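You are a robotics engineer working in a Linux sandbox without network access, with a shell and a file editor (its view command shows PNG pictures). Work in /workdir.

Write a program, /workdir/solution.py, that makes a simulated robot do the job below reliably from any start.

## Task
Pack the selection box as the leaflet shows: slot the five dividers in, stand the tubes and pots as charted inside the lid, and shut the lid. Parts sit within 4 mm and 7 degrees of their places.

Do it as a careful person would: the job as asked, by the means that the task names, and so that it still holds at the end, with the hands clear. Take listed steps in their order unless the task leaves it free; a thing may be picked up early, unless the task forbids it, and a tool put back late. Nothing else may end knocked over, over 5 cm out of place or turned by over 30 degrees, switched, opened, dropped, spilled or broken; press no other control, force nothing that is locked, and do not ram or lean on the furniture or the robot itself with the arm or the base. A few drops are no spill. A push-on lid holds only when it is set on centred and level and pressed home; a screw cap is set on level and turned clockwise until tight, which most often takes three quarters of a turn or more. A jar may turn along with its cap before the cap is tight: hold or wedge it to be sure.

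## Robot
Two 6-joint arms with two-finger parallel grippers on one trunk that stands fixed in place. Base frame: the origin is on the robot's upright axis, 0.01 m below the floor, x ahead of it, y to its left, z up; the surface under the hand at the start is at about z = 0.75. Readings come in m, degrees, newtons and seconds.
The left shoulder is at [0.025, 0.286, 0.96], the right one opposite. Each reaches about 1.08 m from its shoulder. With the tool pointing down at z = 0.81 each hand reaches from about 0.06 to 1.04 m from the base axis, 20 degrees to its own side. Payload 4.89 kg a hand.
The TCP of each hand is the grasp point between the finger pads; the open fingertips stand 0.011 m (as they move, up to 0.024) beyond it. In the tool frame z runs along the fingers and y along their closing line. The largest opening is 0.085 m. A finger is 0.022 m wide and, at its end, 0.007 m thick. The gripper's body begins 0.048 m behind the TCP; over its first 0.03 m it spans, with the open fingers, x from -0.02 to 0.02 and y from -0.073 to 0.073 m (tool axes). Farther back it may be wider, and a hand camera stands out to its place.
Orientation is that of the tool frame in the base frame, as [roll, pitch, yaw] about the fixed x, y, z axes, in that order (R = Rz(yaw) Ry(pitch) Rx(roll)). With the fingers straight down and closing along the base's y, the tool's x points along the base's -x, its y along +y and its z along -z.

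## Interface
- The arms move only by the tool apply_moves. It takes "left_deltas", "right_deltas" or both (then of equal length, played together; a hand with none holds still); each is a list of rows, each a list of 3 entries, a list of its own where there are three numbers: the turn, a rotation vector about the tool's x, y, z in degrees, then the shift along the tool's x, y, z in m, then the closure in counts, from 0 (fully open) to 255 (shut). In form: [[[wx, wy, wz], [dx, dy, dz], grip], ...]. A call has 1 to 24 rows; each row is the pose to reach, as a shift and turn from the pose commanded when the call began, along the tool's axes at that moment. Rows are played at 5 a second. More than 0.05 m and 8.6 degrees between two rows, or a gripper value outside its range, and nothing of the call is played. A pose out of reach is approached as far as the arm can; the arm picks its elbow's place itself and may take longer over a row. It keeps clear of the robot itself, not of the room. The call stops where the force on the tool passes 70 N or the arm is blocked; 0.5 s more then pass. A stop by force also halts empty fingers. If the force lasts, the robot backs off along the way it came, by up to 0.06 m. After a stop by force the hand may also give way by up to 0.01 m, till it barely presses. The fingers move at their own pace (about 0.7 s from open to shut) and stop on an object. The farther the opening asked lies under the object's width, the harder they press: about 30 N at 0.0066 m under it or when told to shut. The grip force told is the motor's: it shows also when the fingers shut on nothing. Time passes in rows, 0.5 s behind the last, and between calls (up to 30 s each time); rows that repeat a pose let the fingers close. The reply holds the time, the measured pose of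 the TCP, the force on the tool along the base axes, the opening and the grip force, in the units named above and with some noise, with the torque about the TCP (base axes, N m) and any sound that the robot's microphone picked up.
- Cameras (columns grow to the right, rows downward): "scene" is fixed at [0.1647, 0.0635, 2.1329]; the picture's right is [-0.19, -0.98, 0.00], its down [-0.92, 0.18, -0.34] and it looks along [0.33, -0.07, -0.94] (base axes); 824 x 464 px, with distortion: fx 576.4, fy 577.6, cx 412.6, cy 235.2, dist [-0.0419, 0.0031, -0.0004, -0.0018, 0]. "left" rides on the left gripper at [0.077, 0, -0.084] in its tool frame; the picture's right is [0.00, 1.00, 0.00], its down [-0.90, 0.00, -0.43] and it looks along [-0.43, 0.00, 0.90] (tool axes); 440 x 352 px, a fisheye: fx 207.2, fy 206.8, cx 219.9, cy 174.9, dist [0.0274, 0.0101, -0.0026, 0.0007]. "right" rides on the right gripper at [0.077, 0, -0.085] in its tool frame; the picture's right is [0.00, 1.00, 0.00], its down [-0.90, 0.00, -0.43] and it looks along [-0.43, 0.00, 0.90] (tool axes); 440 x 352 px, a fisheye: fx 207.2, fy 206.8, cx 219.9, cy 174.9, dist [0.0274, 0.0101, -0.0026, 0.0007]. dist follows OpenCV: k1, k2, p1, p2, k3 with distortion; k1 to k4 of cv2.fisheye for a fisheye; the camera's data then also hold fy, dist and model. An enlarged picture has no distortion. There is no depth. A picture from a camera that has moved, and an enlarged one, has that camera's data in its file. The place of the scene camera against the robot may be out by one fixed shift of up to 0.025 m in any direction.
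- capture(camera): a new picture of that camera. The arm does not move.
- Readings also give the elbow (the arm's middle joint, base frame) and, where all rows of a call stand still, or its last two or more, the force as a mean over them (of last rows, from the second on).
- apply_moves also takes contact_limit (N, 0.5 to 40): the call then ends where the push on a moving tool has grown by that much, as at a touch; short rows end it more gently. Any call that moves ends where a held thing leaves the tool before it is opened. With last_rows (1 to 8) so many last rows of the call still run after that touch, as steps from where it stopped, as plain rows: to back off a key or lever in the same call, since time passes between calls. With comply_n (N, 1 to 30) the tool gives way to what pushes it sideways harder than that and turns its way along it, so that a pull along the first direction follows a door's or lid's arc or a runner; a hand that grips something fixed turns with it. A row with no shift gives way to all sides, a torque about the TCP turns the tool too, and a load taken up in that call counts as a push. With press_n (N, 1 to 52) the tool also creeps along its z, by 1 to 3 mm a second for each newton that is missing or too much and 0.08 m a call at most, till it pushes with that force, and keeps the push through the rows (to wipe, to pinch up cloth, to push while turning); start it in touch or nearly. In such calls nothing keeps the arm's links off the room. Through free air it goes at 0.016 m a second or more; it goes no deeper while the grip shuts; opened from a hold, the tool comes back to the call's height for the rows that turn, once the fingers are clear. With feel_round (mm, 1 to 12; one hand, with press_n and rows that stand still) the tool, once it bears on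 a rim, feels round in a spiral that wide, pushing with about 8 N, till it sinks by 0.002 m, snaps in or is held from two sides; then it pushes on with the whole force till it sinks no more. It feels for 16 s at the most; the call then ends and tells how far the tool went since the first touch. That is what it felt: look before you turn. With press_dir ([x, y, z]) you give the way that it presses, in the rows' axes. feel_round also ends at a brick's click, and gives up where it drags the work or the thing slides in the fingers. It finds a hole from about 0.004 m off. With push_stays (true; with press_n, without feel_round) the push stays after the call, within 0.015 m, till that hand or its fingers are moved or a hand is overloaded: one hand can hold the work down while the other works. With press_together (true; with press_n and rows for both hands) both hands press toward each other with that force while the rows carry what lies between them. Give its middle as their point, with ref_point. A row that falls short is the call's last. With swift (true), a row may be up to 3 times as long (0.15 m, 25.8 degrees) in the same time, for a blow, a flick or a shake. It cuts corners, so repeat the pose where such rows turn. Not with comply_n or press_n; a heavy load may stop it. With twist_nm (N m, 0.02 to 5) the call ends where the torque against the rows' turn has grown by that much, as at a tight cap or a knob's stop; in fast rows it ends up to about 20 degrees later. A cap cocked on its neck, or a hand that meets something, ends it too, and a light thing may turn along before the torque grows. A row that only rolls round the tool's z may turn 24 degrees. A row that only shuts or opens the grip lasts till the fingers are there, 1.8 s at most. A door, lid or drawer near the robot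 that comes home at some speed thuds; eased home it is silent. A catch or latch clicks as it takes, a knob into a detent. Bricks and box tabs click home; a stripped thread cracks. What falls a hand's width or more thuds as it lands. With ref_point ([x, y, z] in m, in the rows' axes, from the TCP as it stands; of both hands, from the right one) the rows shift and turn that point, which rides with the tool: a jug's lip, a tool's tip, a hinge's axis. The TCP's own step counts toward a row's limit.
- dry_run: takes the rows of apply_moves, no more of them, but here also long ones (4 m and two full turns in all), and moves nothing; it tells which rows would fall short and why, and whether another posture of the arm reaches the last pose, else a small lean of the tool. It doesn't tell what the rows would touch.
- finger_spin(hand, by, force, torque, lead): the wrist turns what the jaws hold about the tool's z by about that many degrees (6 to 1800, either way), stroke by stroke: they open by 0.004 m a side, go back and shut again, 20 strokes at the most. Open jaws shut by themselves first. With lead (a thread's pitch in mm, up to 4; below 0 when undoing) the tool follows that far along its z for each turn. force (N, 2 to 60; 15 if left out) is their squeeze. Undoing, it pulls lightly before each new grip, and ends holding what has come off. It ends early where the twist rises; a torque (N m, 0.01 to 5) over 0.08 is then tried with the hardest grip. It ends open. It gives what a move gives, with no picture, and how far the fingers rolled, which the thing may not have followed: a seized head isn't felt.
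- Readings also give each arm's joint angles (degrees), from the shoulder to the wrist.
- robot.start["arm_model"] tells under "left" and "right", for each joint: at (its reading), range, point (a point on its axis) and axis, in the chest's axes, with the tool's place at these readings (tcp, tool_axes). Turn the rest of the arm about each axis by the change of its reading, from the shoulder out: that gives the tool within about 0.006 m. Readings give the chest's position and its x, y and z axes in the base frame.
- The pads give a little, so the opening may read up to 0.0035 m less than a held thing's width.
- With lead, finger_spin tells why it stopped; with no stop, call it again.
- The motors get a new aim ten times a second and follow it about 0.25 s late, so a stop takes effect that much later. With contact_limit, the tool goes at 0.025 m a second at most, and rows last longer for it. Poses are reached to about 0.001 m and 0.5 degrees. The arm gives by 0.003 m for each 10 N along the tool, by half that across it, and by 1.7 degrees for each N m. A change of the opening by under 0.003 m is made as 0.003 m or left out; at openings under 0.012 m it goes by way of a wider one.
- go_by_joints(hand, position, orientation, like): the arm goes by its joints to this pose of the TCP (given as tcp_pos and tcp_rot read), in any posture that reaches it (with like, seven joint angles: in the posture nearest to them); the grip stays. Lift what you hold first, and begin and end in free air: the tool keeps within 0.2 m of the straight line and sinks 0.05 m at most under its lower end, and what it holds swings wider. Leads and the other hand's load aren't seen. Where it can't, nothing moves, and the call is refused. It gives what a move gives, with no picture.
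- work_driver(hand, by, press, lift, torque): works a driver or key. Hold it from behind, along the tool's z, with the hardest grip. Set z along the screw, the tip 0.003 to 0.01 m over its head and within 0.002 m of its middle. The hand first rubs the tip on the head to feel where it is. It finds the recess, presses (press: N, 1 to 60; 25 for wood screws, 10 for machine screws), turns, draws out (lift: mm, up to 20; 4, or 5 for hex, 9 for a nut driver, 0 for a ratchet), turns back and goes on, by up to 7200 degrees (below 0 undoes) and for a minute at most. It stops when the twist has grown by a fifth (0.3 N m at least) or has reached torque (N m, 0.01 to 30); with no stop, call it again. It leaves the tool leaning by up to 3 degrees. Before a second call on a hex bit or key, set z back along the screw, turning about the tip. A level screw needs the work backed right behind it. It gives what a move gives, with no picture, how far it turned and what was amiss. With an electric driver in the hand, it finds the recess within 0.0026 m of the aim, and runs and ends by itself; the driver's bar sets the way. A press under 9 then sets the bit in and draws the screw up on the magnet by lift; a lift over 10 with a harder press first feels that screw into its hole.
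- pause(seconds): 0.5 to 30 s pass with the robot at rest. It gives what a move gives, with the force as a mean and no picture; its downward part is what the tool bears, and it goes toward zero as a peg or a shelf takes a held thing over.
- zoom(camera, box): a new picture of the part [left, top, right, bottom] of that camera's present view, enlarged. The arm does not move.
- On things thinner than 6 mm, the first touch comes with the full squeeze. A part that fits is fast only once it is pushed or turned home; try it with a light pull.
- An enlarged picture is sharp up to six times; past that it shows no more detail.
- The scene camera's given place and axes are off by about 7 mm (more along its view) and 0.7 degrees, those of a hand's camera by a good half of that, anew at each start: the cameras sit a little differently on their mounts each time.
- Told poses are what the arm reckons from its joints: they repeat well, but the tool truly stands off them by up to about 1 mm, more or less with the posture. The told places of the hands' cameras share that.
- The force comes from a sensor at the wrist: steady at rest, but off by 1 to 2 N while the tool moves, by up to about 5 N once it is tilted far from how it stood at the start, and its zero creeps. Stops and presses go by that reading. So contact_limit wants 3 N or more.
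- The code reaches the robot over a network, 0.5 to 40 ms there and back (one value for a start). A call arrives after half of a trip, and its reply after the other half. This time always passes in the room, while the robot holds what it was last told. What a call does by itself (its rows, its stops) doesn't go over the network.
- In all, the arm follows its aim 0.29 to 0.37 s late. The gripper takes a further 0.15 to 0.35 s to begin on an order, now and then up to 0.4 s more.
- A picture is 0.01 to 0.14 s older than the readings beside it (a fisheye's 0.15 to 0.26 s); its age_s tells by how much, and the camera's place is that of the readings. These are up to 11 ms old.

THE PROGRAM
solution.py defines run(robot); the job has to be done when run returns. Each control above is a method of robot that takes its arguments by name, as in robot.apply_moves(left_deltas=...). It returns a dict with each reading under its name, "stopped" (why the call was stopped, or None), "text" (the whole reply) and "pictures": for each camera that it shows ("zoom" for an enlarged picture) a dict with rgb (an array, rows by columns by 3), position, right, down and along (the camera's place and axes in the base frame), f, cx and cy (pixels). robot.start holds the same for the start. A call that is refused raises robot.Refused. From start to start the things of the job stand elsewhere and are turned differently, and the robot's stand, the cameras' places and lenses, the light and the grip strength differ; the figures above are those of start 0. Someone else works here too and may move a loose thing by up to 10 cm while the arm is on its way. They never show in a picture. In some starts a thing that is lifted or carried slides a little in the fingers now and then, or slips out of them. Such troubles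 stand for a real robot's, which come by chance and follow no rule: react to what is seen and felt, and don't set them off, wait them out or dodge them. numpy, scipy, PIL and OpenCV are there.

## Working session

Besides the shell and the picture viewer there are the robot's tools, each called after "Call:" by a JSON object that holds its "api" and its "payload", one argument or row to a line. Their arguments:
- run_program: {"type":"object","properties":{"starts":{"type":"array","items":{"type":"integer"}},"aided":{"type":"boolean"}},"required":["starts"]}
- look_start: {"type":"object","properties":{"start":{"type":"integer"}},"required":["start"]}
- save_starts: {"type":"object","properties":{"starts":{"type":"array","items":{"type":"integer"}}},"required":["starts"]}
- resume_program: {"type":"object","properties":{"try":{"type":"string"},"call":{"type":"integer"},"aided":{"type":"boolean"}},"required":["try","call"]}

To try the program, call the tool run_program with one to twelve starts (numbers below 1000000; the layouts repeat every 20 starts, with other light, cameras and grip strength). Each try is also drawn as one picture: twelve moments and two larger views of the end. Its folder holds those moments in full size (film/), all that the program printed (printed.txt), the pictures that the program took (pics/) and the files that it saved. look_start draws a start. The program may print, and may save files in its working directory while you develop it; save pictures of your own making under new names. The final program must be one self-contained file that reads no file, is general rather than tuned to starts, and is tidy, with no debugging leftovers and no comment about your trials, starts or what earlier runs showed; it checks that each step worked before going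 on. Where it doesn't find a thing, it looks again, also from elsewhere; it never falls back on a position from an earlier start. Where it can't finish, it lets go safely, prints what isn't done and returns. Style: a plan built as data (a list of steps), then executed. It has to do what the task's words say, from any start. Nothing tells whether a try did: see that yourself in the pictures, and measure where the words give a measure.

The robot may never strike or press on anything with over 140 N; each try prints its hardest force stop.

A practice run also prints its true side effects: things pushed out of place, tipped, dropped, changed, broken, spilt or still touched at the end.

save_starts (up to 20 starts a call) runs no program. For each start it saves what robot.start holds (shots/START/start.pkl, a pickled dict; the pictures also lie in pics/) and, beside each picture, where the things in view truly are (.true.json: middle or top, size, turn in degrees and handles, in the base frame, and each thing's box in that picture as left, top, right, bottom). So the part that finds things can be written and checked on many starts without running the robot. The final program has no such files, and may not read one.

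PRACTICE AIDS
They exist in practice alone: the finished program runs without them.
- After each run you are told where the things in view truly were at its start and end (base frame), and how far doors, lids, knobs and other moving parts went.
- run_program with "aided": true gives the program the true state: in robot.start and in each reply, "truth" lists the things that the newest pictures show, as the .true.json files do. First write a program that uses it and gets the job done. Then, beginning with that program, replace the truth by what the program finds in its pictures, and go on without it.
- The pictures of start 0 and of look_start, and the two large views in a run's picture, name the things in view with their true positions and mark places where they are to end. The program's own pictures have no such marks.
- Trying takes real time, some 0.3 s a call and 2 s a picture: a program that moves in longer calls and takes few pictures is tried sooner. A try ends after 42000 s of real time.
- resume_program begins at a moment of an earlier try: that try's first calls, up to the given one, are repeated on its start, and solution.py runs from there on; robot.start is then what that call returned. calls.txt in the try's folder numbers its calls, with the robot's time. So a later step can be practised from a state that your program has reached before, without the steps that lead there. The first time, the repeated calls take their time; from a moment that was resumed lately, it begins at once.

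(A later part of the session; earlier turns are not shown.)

Call:
{"api": "run_program", "payload": {
  "starts": [180,181,182,185,187,189,190,191,192,197,199,216],
  "aided": true
}}

```text
start 180: the program ran to its end; ended at 858 s after 494 calls; force stops 0; side effects: none; picture: runs/041_start180/film.png
truly, at the start (base frame, m): selection box middle [0.678, 0.041, 0.762], turned -65.0 degrees; long divider middle [0.593, 0.343, 0.768], turned -50.0 degrees; short divider middle [0.483, 0.331, 0.768], turned 40.0 degrees; short divider middle [0.509, 0.3, 0.768], turned 40.0 degrees; short divider middle [0.535, 0.268, 0.768], turned 40.0 degrees; short divider middle [0.562, 0.237, 0.768], turned 40.0 degrees; green straw tube middle [0.721, -0.143, 0.768], turned -11.0 degrees; purple straw tube middle [0.723, -0.264, 0.768], turned 171.0 degrees; red straw tube middle [0.786, -0.224, 0.768], turned 132.0 degrees; orange straw tube middle [0.503, -0.286, 0.768], turned -143.0 degrees; yellow straw tube middle [0.819, -0.113, 0.768], turned -83.0 degrees; red sherbet pot middle [0.661, -0.216, 0.768], turned -73.0 degrees; orange sherbet pot middle [0.952, -0.147, 0.768], turned -155.0 degrees; yellow sherbet pot middle [0.526, 0.015, 0.768], turned -107.0 degrees; green sherbet pot middle [0.533, 0.133, 0.768], turned -134.0 degrees; purple sherbet pot middle [0.644, -0.15, 0.768], turned 120.0 degrees
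truly, at the end (base frame, m): selection box middle [0.678, 0.041, 0.762], turned -65.0 degrees; long divider middle [0.678, 0.041, 0.764], turned -65.0 degrees; short divider middle [0.648, 0.104, 0.764], turned 25.0 degrees; short divider middle [0.668, 0.062, 0.764], turned 25.0 degrees; short divider middle [0.688, 0.02, 0.764], turned 25.0 degrees; short divider middle [0.708, -0.023, 0.764], turned 25.0 degrees; green straw tube middle [0.659, 0.136, 0.772], turned -16.0 degrees; purple straw tube middle [0.68, 0.093, 0.772], turned 166.0 degrees; red straw tube middle [0.7, 0.051, 0.772], turned 127.0 degrees; orange straw tube middle [0.719, 0.008, 0.772], turned -147.0 degrees; yellow straw tube middle [0.738, -0.033, 0.772], turned -108.0 degrees; red sherbet pot middle [0.617, 0.116, 0.772], turned -94.0 degrees; yellow sherbet pot middle [0.657, 0.031, 0.772], turned -112.0 degrees; green sherbet pot middle [0.676, -0.012, 0.772], turned -139.0 degrees; purple sherbet pot middle [0.696, -0.054, 0.772], turned 116.0 degrees; teal t-shirt middle [0.49, 0.754, 0.749], its own corners (two of the hem, then the upper outer ends) [[0.266, 0.529, 0.748], [0.202, 0.888, 0.749], [0.567, 1.046, 0.749], [0.663, 0.506, 0.749]], the middle of its top edge [0.71, 0.793, 0.748], 100% lying open
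fill cell 2 of the front row: the orange pot slipped out of the fingers
The box is packed and shut.

start 181: the program ran to its end; ended at 1559 s after 752 calls; force stops 0; side effects: gift pot green on the floor; picture: runs/041_start181/film.png
truly, at the start (base frame, m): selection box middle [0.779, -0.068, 0.76], turned -94.0 degrees; long divider middle [0.821, 0.214, 0.766], turned -84.0 degrees; short divider middle [0.723, 0.266, 0.766], turned 6.0 degrees; short divider middle [0.727, 0.226, 0.766], turned 6.0 degrees; short divider middle [0.731, 0.185, 0.766], turned 6.0 degrees; short divider middle [0.735, 0.144, 0.766], turned 6.0 degrees; green straw tube middle [0.845, -0.368, 0.766], turned -123.0 degrees; purple straw tube middle [0.649, -0.255, 0.766], turned 81.0 degrees; red straw tube middle [0.844, -0.258, 0.766], turned -89.0 degrees; orange straw tube middle [0.608, -0.327, 0.766], turned -92.0 degrees; yellow straw tube middle [0.924, -0.097, 0.766], turned 116.0 degrees; red sherbet pot middle [0.953, -0.163, 0.765], turned -124.0 degrees; orange sherbet pot middle [0.895, 0.095, 0.765], turned -71.0 degrees; yellow sherbet pot middle [0.992, -0.305, 0.765], turned -71.0 degrees; purple sherbet pot middle [0.653, -0.004, 0.765], turned -83.0 degrees; divider holder middle [0.759, 0.208, 0.752], turned -84.0 degrees
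truly, at the end (base frame, m): selection box middle [0.741, -0.075, 0.76], turned -88.0 degrees; long divider middle [0.741, -0.075, 0.762], turned -88.0 degrees; short divider middle [0.739, -0.005, 0.762], turned 2.0 degrees; short divider middle [0.74, -0.052, 0.762], turned 2.0 degrees; short divider middle [0.742, -0.099, 0.762], turned 2.0 degrees; short divider middle [0.743, -0.146, 0.762], turned 2.0 degrees; green straw tube middle [0.761, 0.019, 0.77], turned -61.0 degrees; purple straw tube middle [0.763, -0.027, 0.77], turned 83.0 degrees; red straw tube middle [0.765, -0.075, 0.77], turned -103.0 degrees; orange straw tube middle [0.766, -0.122, 0.77], turned -83.0 degrees; yellow straw tube middle [0.767, -0.168, 0.77], turned 148.0 degrees; red sherbet pot middle [0.715, 0.018, 0.769], turned -106.0 degrees; orange sherbet pot middle [0.716, -0.03, 0.769], turned -37.0 degrees; yellow sherbet pot middle [0.718, -0.077, 0.769], turned -68.0 degrees; purple sherbet pot middle [0.645, -0.006, 0.765], turned -87.0 degrees
truly, parts that move: selection box lid turns from 0 (shut) to 112 (open) degrees: 112 at the start, 112 to 112.7 on the way, 112.7 at the end
find the tubes and pots: not to be seen: green pot
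fill cell 4 of the back row: the orange tube slipped out of the fingers
fill cell 4 of the front row: the box is not to be seen
fill cell 4 of the front row: the box is not to be seen
fill cell 4 of the front row: the box is not to be seen
fill cell 4 of the front row: the box is not to be seen
fill cell 4 of the front row: the box is not to be seen
fill cell 4 of the front row: the box is not to be seen
fill cell 4 of the front row: the green pot slipped out of the fingers
fill cell 4 of the front row: stopped in row 13 (right hand): the held thing left the tool; the commanded pose is now the measured one
fill cell 4 of the front row: no hand can get at the green pot
fill cell 4 of the front row: no hand can get at the green pot
Not done: fill cell 4 of the front row; fill cell 5 of the front row; check the packing; shut the lid

start 182: the program ran to its end; ended at 690 s after 404 calls; force stops 0; side effects: none; picture: runs/041_start182/film.png
truly, at the start (base frame, m): selection box middle [0.653, 0.06, 0.755], turned -79.0 degrees; long divider middle [0.547, 0.343, 0.761], turned -53.0 degrees; short divider middle [0.436, 0.336, 0.761], turned 37.0 degrees; short divider middle [0.461, 0.304, 0.761], turned 37.0 degrees; short divider middle [0.486, 0.271, 0.761], turned 37.0 degrees; short divider middle [0.511, 0.239, 0.761], turned 37.0 degrees; green straw tube middle [0.51, -0.242, 0.761], turned -156.0 degrees; purple straw tube middle [0.767, -0.154, 0.761], turned 12.0 degrees; red straw tube middle [0.685, -0.105, 0.761], turned 90.0 degrees; orange straw tube middle [0.644, -0.212, 0.761], turned 16.0 degrees; yellow straw tube middle [0.723, -0.258, 0.761], turned -147.0 degrees; red sherbet pot middle [0.546, -0.176, 0.761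], turned -127.0 degrees; yellow sherbet pot middle [0.897, -0.176, 0.761], turned 119.0 degrees; green sherbet pot middle [0.796, -0.21, 0.761], turned 39.0 degrees; purple sherbet pot middle [0.943, -0.229, 0.761], turned -27.0 degrees; selection box lid middle [0.735, 0.076, 0.809], turned to 113.4 degrees (shut 0.0, open 112.0)
truly, at the end (base frame, m): selection box middle [0.65, 0.062, 0.755], turned -79.0 degrees; long divider middle [0.65, 0.062, 0.757], turned -79.0 degrees; short divider middle [0.637, 0.132, 0.757], turned 11.0 degrees; short divider middle [0.646, 0.086, 0.757], turned 11.0 degrees; short divider middle [0.655, 0.039, 0.757], turned 11.0 degrees; short divider middle [0.664, -0.006, 0.757], turned 11.0 degrees; green straw tube middle [0.655, 0.159, 0.765], turned -160.0 degrees; purple straw tube middle [0.664, 0.113, 0.765], turned 23.0 degrees; red straw tube middle [0.673, 0.067, 0.765], turned 86.0 degrees; orange straw tube middle [0.682, 0.02, 0.765], turned 12.0 degrees; yellow straw tube middle [0.691, -0.026, 0.765], turned -167.0 degrees; red sherbet pot middle [0.61, 0.15, 0.765], turned -131.0 degrees; yellow sherbet pot middle [0.628, 0.058, 0.765], turned 115.0 degrees; green sherbet pot middle [0.637, 0.012, 0.765], turned 35.0 degrees; purple sherbet pot middle [0.644, -0.034, 0.765], turned -30.0 degrees; teal t-shirt middle [0.461, 0.706, 0.741], its own corners (two of the hem, then the upper outer ends) [[0.243, 0.475, 0.741], [0.17, 0.833, 0.742], [0.531, 1.0, 0.742], [0.641, 0.462, 0.742]], the middle of its top edge [0.681, 0.751, 0.741], 100% lying open
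truly, parts that move: selection box lid turns from 0 (shut) to 112 (open) degrees: 113.4 at the start, -0 to 114.1 on the way, -0 at the end
The box is packed and shut.

start 185: the program ran to its end; ended at 759 s after 442 calls; force stops 0; side effects: none; picture: runs/041_start185/film.png
truly, at the start (base frame, m): selection box middle [0.588, 0.039, 0.759], turned -57.0 degrees; long divider middle [0.704, 0.313, 0.765], turned -71.0 degrees; short divider middle [0.597, 0.342, 0.765], turned 19.0 degrees; short divider middle [0.61, 0.303, 0.765], turned 19.0 degrees; short divider middle [0.623, 0.264, 0.765], turned 19.0 degrees; short divider middle [0.636, 0.225, 0.765], turned 19.0 degrees; green straw tube middle [0.789, -0.209, 0.765], turned 162.0 degrees; purple straw tube middle [0.802, -0.003, 0.765], turned 89.0 degrees; red straw tube middle [0.588, -0.245, 0.765], turned 23.0 degrees; orange straw tube middle [0.81, -0.059, 0.765], turned -88.0 degrees; yellow straw tube middle [0.581, -0.141, 0.765], turned -83.0 degrees; red sherbet pot middle [0.94, -0.142, 0.764], turned -6.0 degrees; orange sherbet pot middle [0.889, -0.245, 0.764], turned -124.0 degrees; yellow sherbet pot middle [0.775, -0.15, 0.764], turned -87.0 degrees; green sherbet pot middle [0.738, 0.001, 0.764], turned 20.0 degrees; purple sherbet pot middle [0.713, -0.236, 0.764], turned -93.0 degrees
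truly, at the end (base frame, m): selection box middle [0.589, 0.039, 0.759], turned -57.0 degrees; long divider middle [0.589, 0.039, 0.761], turned -57.0 degrees; short divider middle [0.55, 0.098, 0.761], turned 33.0 degrees; short divider middle [0.576, 0.06, 0.761], turned 33.0 degrees; short divider middle [0.602, 0.02, 0.761], turned 33.0 degrees; short divider middle [0.627, -0.02, 0.761], turned 33.0 degrees; green straw tube middle [0.557, 0.131, 0.769], turned 120.0 degrees; purple straw tube middle [0.583, 0.091, 0.769], turned 137.0 degrees; red straw tube middle [0.609, 0.052, 0.769], turned -11.0 degrees; yellow straw tube middle [0.659, -0.025, 0.769], turned -80.0 degrees; orange sherbet pot middle [0.544, 0.066, 0.768], turned -121.0 degrees; yellow sherbet pot middle [0.568, 0.027, 0.768], turned -84.0 degrees; purple sherbet pot middle [0.62, -0.052, 0.768], turned -90.0 degrees; teal t-shirt middle [0.579, 0.706, 0.745], its own corners (two of the hem, then the upper outer ends) [[0.337, 0.501, 0.744], [0.304, 0.864, 0.745], [0.681, 0.991, 0.745], [0.731, 0.444, 0.745]], the middle of its top edge [0.802, 0.726, 0.744], 100% lying open
fill cell 3 of the back row: the fingers missed the red tube
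The box is packed and shut.

start 187: the program ran to its end; ended at 774 s after 436 calls; force stops 0; side effects: none; picture: runs/041_start187/film.png
truly, at the start (base frame, m): selection box middle [0.741, 0.078, 0.746], turned -76.0 degrees; long divider middle [0.734, 0.396, 0.752], turned -48.0 degrees; short divider middle [0.625, 0.38, 0.752], turned 42.0 degrees; short divider middle [0.653, 0.349, 0.752], turned 42.0 degrees; short divider middle [0.68, 0.319, 0.752], turned 42.0 degrees; short divider middle [0.708, 0.289, 0.752], turned 42.0 degrees; green straw tube middle [0.739, -0.255, 0.752], turned -80.0 degrees; purple straw tube middle [0.968, 0.051, 0.752], turned -138.0 degrees; red straw tube middle [0.812, -0.184, 0.752], turned -161.0 degrees; orange straw tube middle [0.718, -0.102, 0.752], turned 133.0 degrees; yellow straw tube middle [0.916, -0.039, 0.752], turned 127.0 degrees; red sherbet pot middle [0.66, -0.097, 0.752], turned -88.0 degrees; orange sherbet pot middle [0.871, 0.057, 0.752], turned 27.0 degrees; yellow sherbet pot middle [1.016, -0.083, 0.752], turned -92.0 degrees; green sherbet pot middle [0.636, 0.072, 0.752], turned 79.0 degrees; purple sherbet pot middle [0.856, -0.133, 0.752], turned 79.0 degrees
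truly, at the end (base frame, m): selection box middle [0.74, 0.082, 0.746], turned -77.0 degrees; long divider middle [0.74, 0.082, 0.748], turned -77.0 degrees; short divider middle [0.724, 0.15, 0.748], turned 13.0 degrees; short divider middle [0.735, 0.105, 0.748], turned 13.0 degrees; short divider middle [0.746, 0.058, 0.748], turned 13.0 degrees; short divider middle [0.756, 0.013, 0.748], turned 13.0 degrees; green straw tube middle [0.742, 0.178, 0.756], turned -37.0 degrees; red straw tube middle [0.763, 0.087, 0.756], turned -163.0 degrees; orange straw tube middle [0.774, 0.041, 0.756], turned 131.0 degrees; red sherbet pot middle [0.695, 0.168, 0.756], turned -90.0 degrees; green sherbet pot middle [0.728, 0.03, 0.756], turned 76.0 degrees; teal t-shirt middle [0.542, 0.755, 0.733], its own corners (two of the hem, then the upper outer ends) [[0.338, 0.512, 0.732], [0.244, 0.865, 0.733], [0.595, 1.053, 0.733], [0.736, 0.522, 0.733]], the middle of its top edge [0.759, 0.813, 0.732], 100% lying open
The box is packed and shut.

start 189: the program ran to its end; ended at 655 s after 409 calls; force stops 0; side effects: none; picture: runs/041_start189/film.png
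truly, at the start (base frame, m): selection box middle [0.753, -0.045, 0.763], turned -87.0 degrees; long divider middle [0.792, 0.224, 0.769], turned -89.0 degrees; short divider middle [0.699, 0.284, 0.769], turned 1.0 degrees; short divider middle [0.699, 0.243, 0.769], turned 1.0 degrees; short divider middle [0.7, 0.202, 0.769], turned 1.0 degrees; short divider middle [0.7, 0.161, 0.769], turned 1.0 degrees; green straw tube middle [0.916, -0.297, 0.769], turned 115.0 degrees; purple straw tube middle [0.548, -0.317, 0.769], turned 8.0 degrees; red straw tube middle [0.543, -0.001, 0.769], turned 141.0 degrees; orange straw tube middle [0.648, -0.178, 0.769], turned -149.0 degrees; yellow straw tube middle [0.658, -0.268, 0.769], turned -26.0 degrees; red sherbet pot middle [0.943, -0.182, 0.769], turned -76.0 degrees; orange sherbet pot middle [0.57, -0.154, 0.769], turned 54.0 degrees; yellow sherbet pot middle [0.821, -0.223, 0.769], turned 77.0 degrees; green sherbet pot middle [0.729, -0.227, 0.769], turned -17.0 degrees; purple sherbet pot middle [0.827, -0.283, 0.769], turned 62.0 degrees
truly, at the end (base frame, m): selection box middle [0.754, -0.045, 0.763], turned -87.0 degrees; long divider middle [0.754, -0.045, 0.765], turned -87.0 degrees; short divider middle [0.751, 0.025, 0.765], turned 3.0 degrees; short divider middle [0.753, -0.022, 0.765], turned 2.0 degrees; short divider middle [0.755, -0.069, 0.765], turned 3.0 degrees; short divider middle [0.757, -0.116, 0.765], turned 3.0 degrees; purple straw tube middle [0.775, 0.002, 0.773], turned -12.0 degrees; red straw tube middle [0.778, -0.044, 0.773], turned 145.0 degrees; orange straw tube middle [0.78, -0.092, 0.773], turned -146.0 degrees; yellow straw tube middle [0.782, -0.138, 0.773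], turned -30.0 degrees; orange sherbet pot middle [0.728, 0.0, 0.773], turned 58.0 degrees; yellow sherbet pot middle [0.73, -0.047, 0.773], turned 59.0 degrees; green sherbet pot middle [0.733, -0.094, 0.773], turned -15.0 degrees; purple sherbet pot middle [0.735, -0.141, 0.773], turned 66.0 degrees
fill cell 1 of the back row: the green tube slipped out of the fingers
The box is packed and shut.

start 190: the program ran to its end; ended at 709 s after 413 calls; force stops 0; side effects: none; picture: runs/041_start190/film.png
truly, at the start (base frame, m): selection box middle [0.569, 0.046, 0.757], turned -171.0 degrees; long divider middle [0.564, 0.321, 0.763], turned -56.0 degrees; short divider middle [0.454, 0.321, 0.763], turned 34.0 degrees; short divider middle [0.476, 0.287, 0.763], turned 34.0 degrees; short divider middle [0.499, 0.253, 0.763], turned 34.0 degrees; short divider middle [0.522, 0.219, 0.763], turned 34.0 degrees; green straw tube middle [0.658, -0.221, 0.763], turned -16.0 degrees; purple straw tube middle [0.827, -0.22, 0.763], turned 64.0 degrees; red straw tube middle [0.83, -0.157, 0.763], turned 49.0 degrees; orange straw tube middle [0.595, -0.145, 0.763], turned 127.0 degrees; yellow straw tube middle [0.797, 0.015, 0.763], turned 84.0 degrees; red sherbet pot middle [0.697, -0.114, 0.762], turned 144.0 degrees; orange sherbet pot middle [0.511, -0.111, 0.762], turned 83.0 degrees; yellow sherbet pot middle [0.556, -0.212, 0.762], turned 159.0 degrees; green sherbet pot middle [0.619, -0.07, 0.762], turned -56.0 degrees; purple sherbet pot middle [0.742, 0.033, 0.762], turned -28.0 degrees
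truly, at the end (base frame, m): selection box middle [0.569, 0.045, 0.757], turned -170.0 degrees; long divider middle [0.569, 0.045, 0.759], turned 10.0 degrees; short divider middle [0.638, 0.056, 0.759], turned 100.0 degrees; short divider middle [0.592, 0.049, 0.759], turned 100.0 degrees; short divider middle [0.546, 0.041, 0.759], turned 99.0 degrees; short divider middle [0.5, 0.033, 0.759], turned 100.0 degrees; green straw tube middle [0.665, 0.038, 0.767], turned -18.0 degrees; purple straw tube middle [0.62, 0.029, 0.767], turned 58.0 degrees; red straw tube middle [0.573, 0.021, 0.767], turned 44.0 degrees; orange straw tube middle [0.526, 0.014, 0.767], turned 136.0 degrees; yellow straw tube middle [0.48, 0.006, 0.767], turned 79.0 degrees; yellow sherbet pot middle [0.565, 0.067, 0.766], turned 170.0 degrees; purple sherbet pot middle [0.472, 0.053, 0.766], turned -34.0 degrees; teal t-shirt middle [0.567, 0.753, 0.743], its own corners (two of the hem, then the upper outer ends) [[0.306, 0.571, 0.743], [0.307, 0.936, 0.744], [0.695, 1.027, 0.744], [0.693, 0.478, 0.744]], the middle of its top edge [0.79, 0.752, 0.743], 100% lying open
The box is packed and shut.

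start 191: the program ran to its end; ended at 762 s after 454 calls; force stops 0; side effects: none; picture: runs/041_start191/film.png
truly, at the start (base frame, m): selection box middle [0.773, 0.111, 0.765], turned -90.0 degrees; long divider middle [0.856, 0.36, 0.771], turned -77.0 degrees; short divider middle [0.753, 0.401, 0.771], turned 13.0 degrees; short divider middle [0.762, 0.361, 0.771], turned 13.0 degrees; short divider middle [0.771, 0.321, 0.771], turned 13.0 degrees; short divider middle [0.78, 0.28, 0.771], turned 13.0 degrees; green straw tube middle [0.929, -0.093, 0.771], turned -53.0 degrees; purple straw tube middle [0.941, 0.188, 0.771], turned 14.0 degrees; red straw tube middle [0.836, -0.082, 0.771], turned 72.0 degrees; orange straw tube middle [0.648, -0.048, 0.771], turned 116.0 degrees; yellow straw tube middle [1.009, -0.117, 0.771], turned -9.0 degrees; orange sherbet pot middle [0.748, -0.082, 0.771], turned 51.0 degrees; yellow sherbet pot middle [0.898, -0.015, 0.771], turned -98.0 degrees; green sherbet pot middle [0.667, 0.041, 0.771], turned 133.0 degrees; purple sherbet pot middle [0.594, -0.185, 0.771], turned -56.0 degrees; divider holder middle [0.796, 0.347, 0.757], turned -77.0 degrees
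truly, at the end (base frame, m): selection box middle [0.773, 0.11, 0.765], turned -90.0 degrees; long divider middle [0.773, 0.11, 0.767], turned -90.0 degrees; short divider middle [0.773, 0.18, 0.767], turned 0.0 degrees; short divider middle [0.773, 0.134, 0.767], turned 0.0 degrees; short divider middle [0.773, 0.087, 0.767], turned 0.0 degrees; short divider middle [0.773, 0.04, 0.767], turned 0.0 degrees; green straw tube middle [0.796, 0.204, 0.775], turned -67.0 degrees; red straw tube middle [0.796, 0.11, 0.775], turned 71.0 degrees; orange straw tube middle [0.797, 0.063, 0.775], turned 116.0 degrees; orange sherbet pot middle [0.75, 0.157, 0.775], turned 51.0 degrees; green sherbet pot middle [0.749, 0.064, 0.775], turned 132.0 degrees; purple sherbet pot middle [0.75, 0.017, 0.775], turned -41.0 degrees
truly, parts that move: selection box lid turns from 0 (shut) to 112 (open) degrees: 112 at the start, -0 to 112.8 on the way, -0 at the end
fill cell 1 of the front row: the fingers missed the red pot
The box is packed and shut.

start 192: the program ran to its end; ended at 692 s after 407 calls; force stops 0; side effects: none; picture: runs/041_start192/film.png
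truly, at the start (base frame, m): selection box middle [0.701, 0.163, 0.766], turned -83.0 degrees; long divider middle [0.689, 0.441, 0.772], turned -102.0 degrees; short divider middle [0.611, 0.52, 0.772], turned -12.0 degrees; short divider middle [0.603, 0.48, 0.772], turned -12.0 degrees; short divider middle [0.594, 0.44, 0.772], turned -12.0 degrees; short divider middle [0.586, 0.4, 0.772], turned -12.0 degrees; green straw tube middle [0.571, 0.101, 0.772], turned 5.0 degrees; purple straw tube middle [0.873, -0.082, 0.772], turned 37.0 degrees; orange straw tube middle [0.607, -0.116, 0.772], turned -23.0 degrees; yellow straw tube middle [0.689, -0.155, 0.772], turned 166.0 degrees; red sherbet pot middle [0.511, 0.073, 0.771], turned 168.0 degrees; orange sherbet pot middle [0.814, 0.0, 0.771], turned 157.0 degrees; yellow sherbet pot middle [0.739, 0.005, 0.771], turned -88.0 degrees; green sherbet pot middle [0.444, -0.081, 0.771], turned 128.0 degrees; purple sherbet pot middle [0.812, -0.137, 0.771], turned 172.0 degrees; divider holder middle [0.628, 0.454, 0.758], turned -102.0 degrees
truly, at the end (base frame, m): selection box middle [0.702, 0.162, 0.766], turned -83.0 degrees; long divider middle [0.702, 0.162, 0.768], turned -83.0 degrees; short divider middle [0.693, 0.232, 0.768], turned 7.0 degrees; short divider middle [0.699, 0.185, 0.768], turned 7.0 degrees; short divider middle [0.704, 0.139, 0.768], turned 7.0 degrees; short divider middle [0.71, 0.092, 0.768], turned 7.0 degrees; green straw tube middle [0.713, 0.258, 0.776], turned 12.0 degrees; purple straw tube middle [0.718, 0.212, 0.776], turned 60.0 degrees; orange straw tube middle [0.731, 0.118, 0.776], turned -15.0 degrees; yellow straw tube middle [0.737, 0.071, 0.776],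 turned 143.0 degrees; red sherbet pot middle [0.667, 0.252, 0.775], turned 175.0 degrees; orange sherbet pot middle [0.673, 0.206, 0.775], turned 179.0 degrees; yellow sherbet pot middle [0.678, 0.159, 0.775], turned -95.0 degrees; green sherbet pot middle [0.684, 0.112, 0.775], turned 134.0 degrees; purple sherbet pot middle [0.691, 0.066, 0.775], turned 164.0 degrees; teal t-shirt middle [0.562, 0.84, 0.752], its own corners (two of the hem, then the upper outer ends) [[0.32, 0.634, 0.752], [0.286, 0.997, 0.752], [0.662, 1.125, 0.752], [0.714, 0.579, 0.752]], the middle of its top edge [0.785, 0.861, 0.751], 100% lying open
truly, parts that move: selection box lid turns from 0 (shut) to 112 (open) degrees: 113.4 at the start, -0 to 114.4 on the way, -0 at the end
The box is packed and shut.

start 197: the program ran to its end; ended at 702 s after 413 calls; force stops 0; side effects: none; picture: runs/041_start197/film.png
truly, at the start (base frame, m): selection box middle [0.626, 0.074, 0.763], turned -79.0 degrees; long divider middle [0.721, 0.319, 0.769], turned -91.0 degrees; short divider middle [0.631, 0.382, 0.769], turned -1.0 degrees; short divider middle [0.63, 0.341, 0.769], turned -1.0 degrees; short divider middle [0.629, 0.3, 0.769], turned -1.0 degrees; short divider middle [0.628, 0.259, 0.769], turned -1.0 degrees; green straw tube middle [0.511, 0.008, 0.769], turned -91.0 degrees; purple straw tube middle [0.586, -0.161, 0.769], turned 23.0 degrees; red straw tube middle [0.755, -0.259, 0.769], turned -68.0 degrees; orange straw tube middle [0.687, -0.229, 0.769], turned -16.0 degrees; yellow straw tube middle [0.74, -0.085, 0.769], turned -57.0 degrees; red sherbet pot middle [0.601, -0.274, 0.769], turned 38.0 degrees; yellow sherbet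 pot middle [0.816, -0.089, 0.769], turned -162.0 degrees; green sherbet pot middle [0.646, -0.121, 0.769], turned -118.0 degrees; purple sherbet pot middle [0.787, 0.104, 0.769], turned -127.0 degrees; selection box lid middle [0.707, 0.09, 0.818], turned to 112.0 degrees (shut 0.0, open 112.0)
truly, at the end (base frame, m): selection box middle [0.626, 0.074, 0.763], turned -79.0 degrees; long divider middle [0.626, 0.074, 0.765], turned -78.0 degrees; short divider middle [0.613, 0.143, 0.765], turned 12.0 degrees; short divider middle [0.622, 0.097, 0.765], turned 11.0 degrees; short divider middle [0.631, 0.051, 0.765], turned 12.0 degrees; short divider middle [0.64, 0.005, 0.765], turned 12.0 degrees; green straw tube middle [0.63, 0.171, 0.773], turned -93.0 degrees; purple straw tube middle [0.64, 0.125, 0.773], turned 19.0 degrees; red straw tube middle [0.649, 0.079, 0.773], turned -72.0 degrees; orange straw tube middle [0.659, 0.033, 0.773], turned -19.0 degrees; yellow straw tube middle [0.668, -0.013, 0.773], turned -76.0 degrees; red sherbet pot middle [0.585, 0.161, 0.773], turned 5.0 degrees; yellow sherbet pot middle [0.604, 0.069, 0.773], turned -166.0 degrees; green sherbet pot middle [0.613, 0.023, 0.773], turned -122.0 degrees; teal t-shirt middle [0.491, 0.725, 0.75], its own corners (two of the hem, then the upper outer ends) [[0.256, 0.512, 0.749], [0.21, 0.874, 0.75], [0.582, 1.014, 0.75], [0.651, 0.469, 0.75]], the middle of its top edge [0.713, 0.754, 0.749], 100% lying open
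truly, parts that move: selection box lid turns from 0 (shut) to 112 (open) degrees: 112 at the start, -0 to 112.9 on the way, -0 at the end
The box is packed and shut.

start 199: the program ran to its end; ended at 2075 s after 749 calls; force stops 0; side effects: none; picture: runs/041_start199/film.png
truly, at the start (base frame, m): selection box middle [0.635, -0.1, 0.756], turned -92.0 degrees; long divider middle [0.704, 0.176, 0.762], turned -73.0 degrees; short divider middle [0.598, 0.208, 0.762], turned 17.0 degrees; short divider middle [0.61, 0.169, 0.762], turned 17.0 degrees; short divider middle [0.622, 0.129, 0.762], turned 17.0 degrees; short divider middle [0.634, 0.09, 0.762], turned 17.0 degrees; green straw tube middle [0.74, -0.388, 0.762], turned 122.0 degrees; red straw tube middle [0.537, -0.046, 0.762], turned 140.0 degrees; orange straw tube middle [0.425, -0.26, 0.762], turned -73.0 degrees; red sherbet pot middle [0.659, -0.331, 0.761], turned 58.0 degrees; orange sherbet pot middle [0.596, -0.37, 0.761], turned -27.0 degrees; yellow sherbet pot middle [0.532, -0.228, 0.761], turned -10.0 degrees; green sherbet pot middle [0.579, -0.293, 0.761], turned -106.0 degrees; purple sherbet pot middle [0.805, -0.213, 0.761], turned 40.0 degrees; divider holder middle [0.645, 0.158, 0.748], turned -73.0 degrees; selection box lid middle [0.718, -0.102, 0.81], turned to 112.0 degrees (shut 0.0, open 112.0)
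truly, at the end (base frame, m): selection box middle [0.636, -0.101, 0.756], turned -91.0 degrees; long divider middle [0.636, -0.1, 0.758], turned -91.0 degrees; short divider middle [0.638, -0.03, 0.758], turned -1.0 degrees; short divider middle [0.636, -0.077, 0.758], turned -2.0 degrees; short divider middle [0.635, -0.124, 0.758], turned -2.0 degrees; short divider middle [0.634, -0.171, 0.758], turned -2.0 degrees; green straw tube middle [0.661, -0.007, 0.766], turned 61.0 degrees; purple straw tube middle [0.727, -0.208, 0.754], turned -123.0 degrees; red straw tube middle [0.537, -0.046, 0.762], turned 140.0 degrees; orange straw tube middle [0.425, -0.26, 0.762], turned -73.0 degrees; yellow straw tube middle [0.738, -0.082, 0.762], turned -98.0 degrees; red sherbet pot middle [0.659, -0.331, 0.761], turned 58.0 degrees; orange sherbet pot middle [0.596, -0.37, 0.761], turned -27.0 degrees; yellow sherbet pot middle [0.532, -0.228, 0.761], turned -10.0 degrees; green sherbet pot middle [0.579, -0.293, 0.761], turned -106.0 degrees; purple sherbet pot middle [0.805, -0.213, 0.761], turned 40.0 degrees
truly, parts that move: selection box lid turns from 0 (shut) to 112 (open) degrees: 112 at the start, 112 to 112.8 on the way, 112.8 at the end
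fill cell 2 of the back row: the purple tube slipped out of the fingers
fill cell 2 of the back row: not to be seen: purple tube
fill cell 2 of the back row: not to be seen: purple tube
fill cell 2 of the back row: not to be seen: purple tube
fill cell 2 of the back row: not to be seen: purple tube
fill cell 2 of the back row: not to be seen: purple tube
fill cell 2 of the back row: not to be seen: purple tube
fill cell 2 of the back row: not to be seen: purple tube
fill cell 2 of the back row: not to be seen: purple tube
fill cell 2 of the back row: not to be seen: purple tube
Not done: fill cell 2 of the back row; fill cell 3 of the back row; fill cell 4 of the back row; fill cell 5 of the back row; fill cell 1 of the front row; fill cell 2 of the front row; fill cell 3 of the front row; fill cell 4 of the front row; fill cell 5 of the front row; check the packing; shut the lid

start 216: the program ran to its end; ended at 807 s after 463 calls; force stops 0; side effects: none; picture: runs/041_start216/film.png
truly, at the start (base frame, m): selection box middle [0.708, 0.041, 0.764], turned 98.0 degrees; long divider middle [0.666, 0.311, 0.77], turned -88.0 degrees; short divider middle [0.572, 0.369, 0.77], turned 2.0 degrees; short divider middle [0.574, 0.328, 0.77], turned 2.0 degrees; short divider middle [0.575, 0.287, 0.77], turned 2.0 degrees; short divider middle [0.577, 0.246, 0.77], turned 2.0 degrees; green straw tube middle [0.447, -0.198, 0.77], turned -104.0 degrees; purple straw tube middle [0.821, -0.078, 0.77], turned -37.0 degrees; red straw tube middle [0.62, -0.331, 0.77], turned 52.0 degrees; orange straw tube middle [0.56, 0.065, 0.77], turned 37.0 degrees; yellow straw tube middle [0.757, -0.207, 0.77], turned 52.0 degrees; red sherbet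 pot middle [0.618, -0.224, 0.769], turned -173.0 degrees; orange sherbet pot middle [0.58, -0.099, 0.769], turned -136.0 degrees; yellow sherbet pot middle [0.819, -0.206, 0.769], turned -92.0 degrees; green sherbet pot middle [0.832, -0.009, 0.769], turned -16.0 degrees; purple sherbet pot middle [0.819, -0.139, 0.769], turned 49.0 degrees
truly, at the end (base frame, m): selection box middle [0.708, 0.041, 0.764], turned 98.0 degrees; long divider middle [0.708, 0.041, 0.766], turned -82.0 degrees; short divider middle [0.717, -0.029, 0.766], turned 8.0 degrees; short divider middle [0.711, 0.018, 0.766], turned 8.0 degrees; short divider middle [0.705, 0.064, 0.766], turned 8.0 degrees; short divider middle [0.698, 0.11, 0.766], turned 8.0 degrees; green straw tube middle [0.698, -0.054, 0.774], turned -110.0 degrees; purple straw tube middle [0.691, -0.008, 0.774], turned -43.0 degrees; red straw tube middle [0.685, 0.037, 0.774], turned 45.0 degrees; orange straw tube middle [0.678, 0.084, 0.774], turned -159.0 degrees; yellow straw tube middle [0.671, 0.131, 0.774], turned 61.0 degrees; red sherbet pot middle [0.744, -0.049, 0.773], turned -180.0 degrees; orange sherbet pot middle [0.738, -0.003, 0.773], turned -133.0 degrees; yellow sherbet pot middle [0.731, 0.044, 0.773], turned -83.0 degrees; green sherbet pot middle [0.725, 0.091, 0.773], turned -23.0 degrees; purple sherbet pot middle [0.719, 0.137, 0.773], turned 42.0 degrees
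slot in short divider 2: the short divider slipped out of the fingers
fill cell 4 of the back row: the orange tube slipped out of the fingers
The box is packed and shut.
```

```bash
cd /workdir && wc -l src/*.py && ls runs | tail -20 && python3 dev/ev.py runs/041_start181 runs/041_start199
```

```text
   172 src/10_geometry.py
   328 src/20_vision.py
   203 src/30_arm.py
   219 src/40_parts.py
   219 src/50_bench.py
   288 src/60_survey.py
   639 src/70_pack.py
  2068 total
039_start166
039_start168
039_start173
039_start174
039_start175
039_start176
039_start178
040_start160
041_start180
041_start181
041_start182
041_start185
041_start187
041_start189
041_start190
041_start191
041_start192
041_start197
041_start199
041_start216
== runs/041_start181
  96 FAIL find the tubes and pots not to be seen: green pot
  148 LOCATE green pot 702.5 3.799 TRUE [-0.3  0.9 -1. ] tilt 0
  339 FAIL fill cell 4 of the back row the orange tube slipped out of the fingers
  351 LOCATE orange tube 879.2 88.42 TRUE [-0.1 -0.2  0.5] tilt 89
  360 ASIDE orange tube [ 0.62   -0.25    0.7441] 0 52.92
  445 MOVED orange pot
  501 selection box shifted [-55. -16.   0.] in apply_moves limit
  504 selection box shifted [18.  9.  0.] in apply_moves
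  523 FAIL fill cell 4 of the front row the box is not to be seen
  526 BOX MOVED?
  545 FAIL fill cell 4 of the front row the box is not to be seen
  548 BOX MOVED?
  568 FAIL fill cell 4 of the front row the box is not to be seen
  571 BOX MOVED?
  591 FAIL fill cell 4 of the front row the box is not to be seen
  594 BOX MOVED?
  614 FAIL fill cell 4 of the front row the box is not to be seen
  617 BOX MOVED?
  637 FAIL fill cell 4 of the front row the box is not to be seen
  640 BOX MOVED?
  645 FAIL fill cell 4 of the front row the green pot slipped out of the fingers
  664 LOCATE green pot 857.5 5.824 TRUE [125.1 -57.4  99.9] tilt 19
  683 LOCATE green pot 622.4 9.953 TRUE [  98.7 -106.3   79. ] tilt 19
  695 LOCATE green pot 405.2 85.49 TRUE [-215.6   45.2  196.1] tilt 19
  711 LOCATE green pot 194.8 55.64 TRUE [ 17.  116.1 262.4] tilt 41
  717 FAIL fill cell 4 of the front row stopped in row 13 (right hand): the held thing left the tool; the commanded pose is now the measured one
  750 LOCATE green pot 308.5 173.9 TRUE [-328.9   70.3  783.8] tilt 86
  750 FAIL fill cell 4 of the front row no hand can get at the green pot
  750 FAIL fill cell 4 of the front row no hand can get at the green pot
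  752 cpu 295.8
== runs/041_start199
  72 in_hand long divider [-1.3293 -0.2224 -0.0064] 0.05854 0.7941 81 was [-1.2 -0.5 -2.3] tilt 2 TRUE [ 0.1 -0.3 -2.3] tilt 2
  216 FAIL fill cell 2 of the back row the purple tube slipped out of the fingers
  240 LOCATE purple tube 94.89 64.14 TRUE [  9.7   3.7 -26.3] tilt 89
  277 FAIL fill cell 2 of the back row not to be seen: purple tube
  299 LOCATE purple tube 89.39 63 TRUE [ 11.    4.5 -26.8] tilt 89
  334 FAIL fill cell 2 of the back row not to be seen: purple tube
  347 LOCATE purple tube 94.74 66.81 TRUE [  4.2  -4.5 -26.9] tilt 89
  393 FAIL fill cell 2 of the back row not to be seen: purple tube
  415 LOCATE purple tube 77.63 84.76 TRUE [  1.7   0.9 -33.1] tilt 89
  450 FAIL fill cell 2 of the back row not to be seen: purple tube
  463 LOCATE purple tube 92.62 64.78 TRUE [ 10.4  -0.2 -26.1] tilt 89
  512 FAIL fill cell 2 of the back row not to be seen: purple tube
  525 LOCATE purple tube 101.4 64.28 TRUE [  7.2   7.3 -26.7] tilt 89
  571 FAIL fill cell 2 of the back row not to be seen: purple tube
  587 LOCATE purple tube 80.66 66.23 TRUE [  8.   -5.2 -35.3] tilt 89
  631 FAIL fill cell 2 of the back row not to be seen: purple tube
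  647 LOCATE purple tube 57.43 84.68 TRUE [  2.5  -1.3 -32.9] tilt 89
  689 FAIL fill cell 2 of the back row not to be seen: purple tube
  702 LOCATE purple tube 95.09 65.37 TRUE [  4.    9.  -26.5] tilt 89
  747 FAIL fill cell 2 of the back row not to be seen: purple tube
  749 cpu 768.9
```

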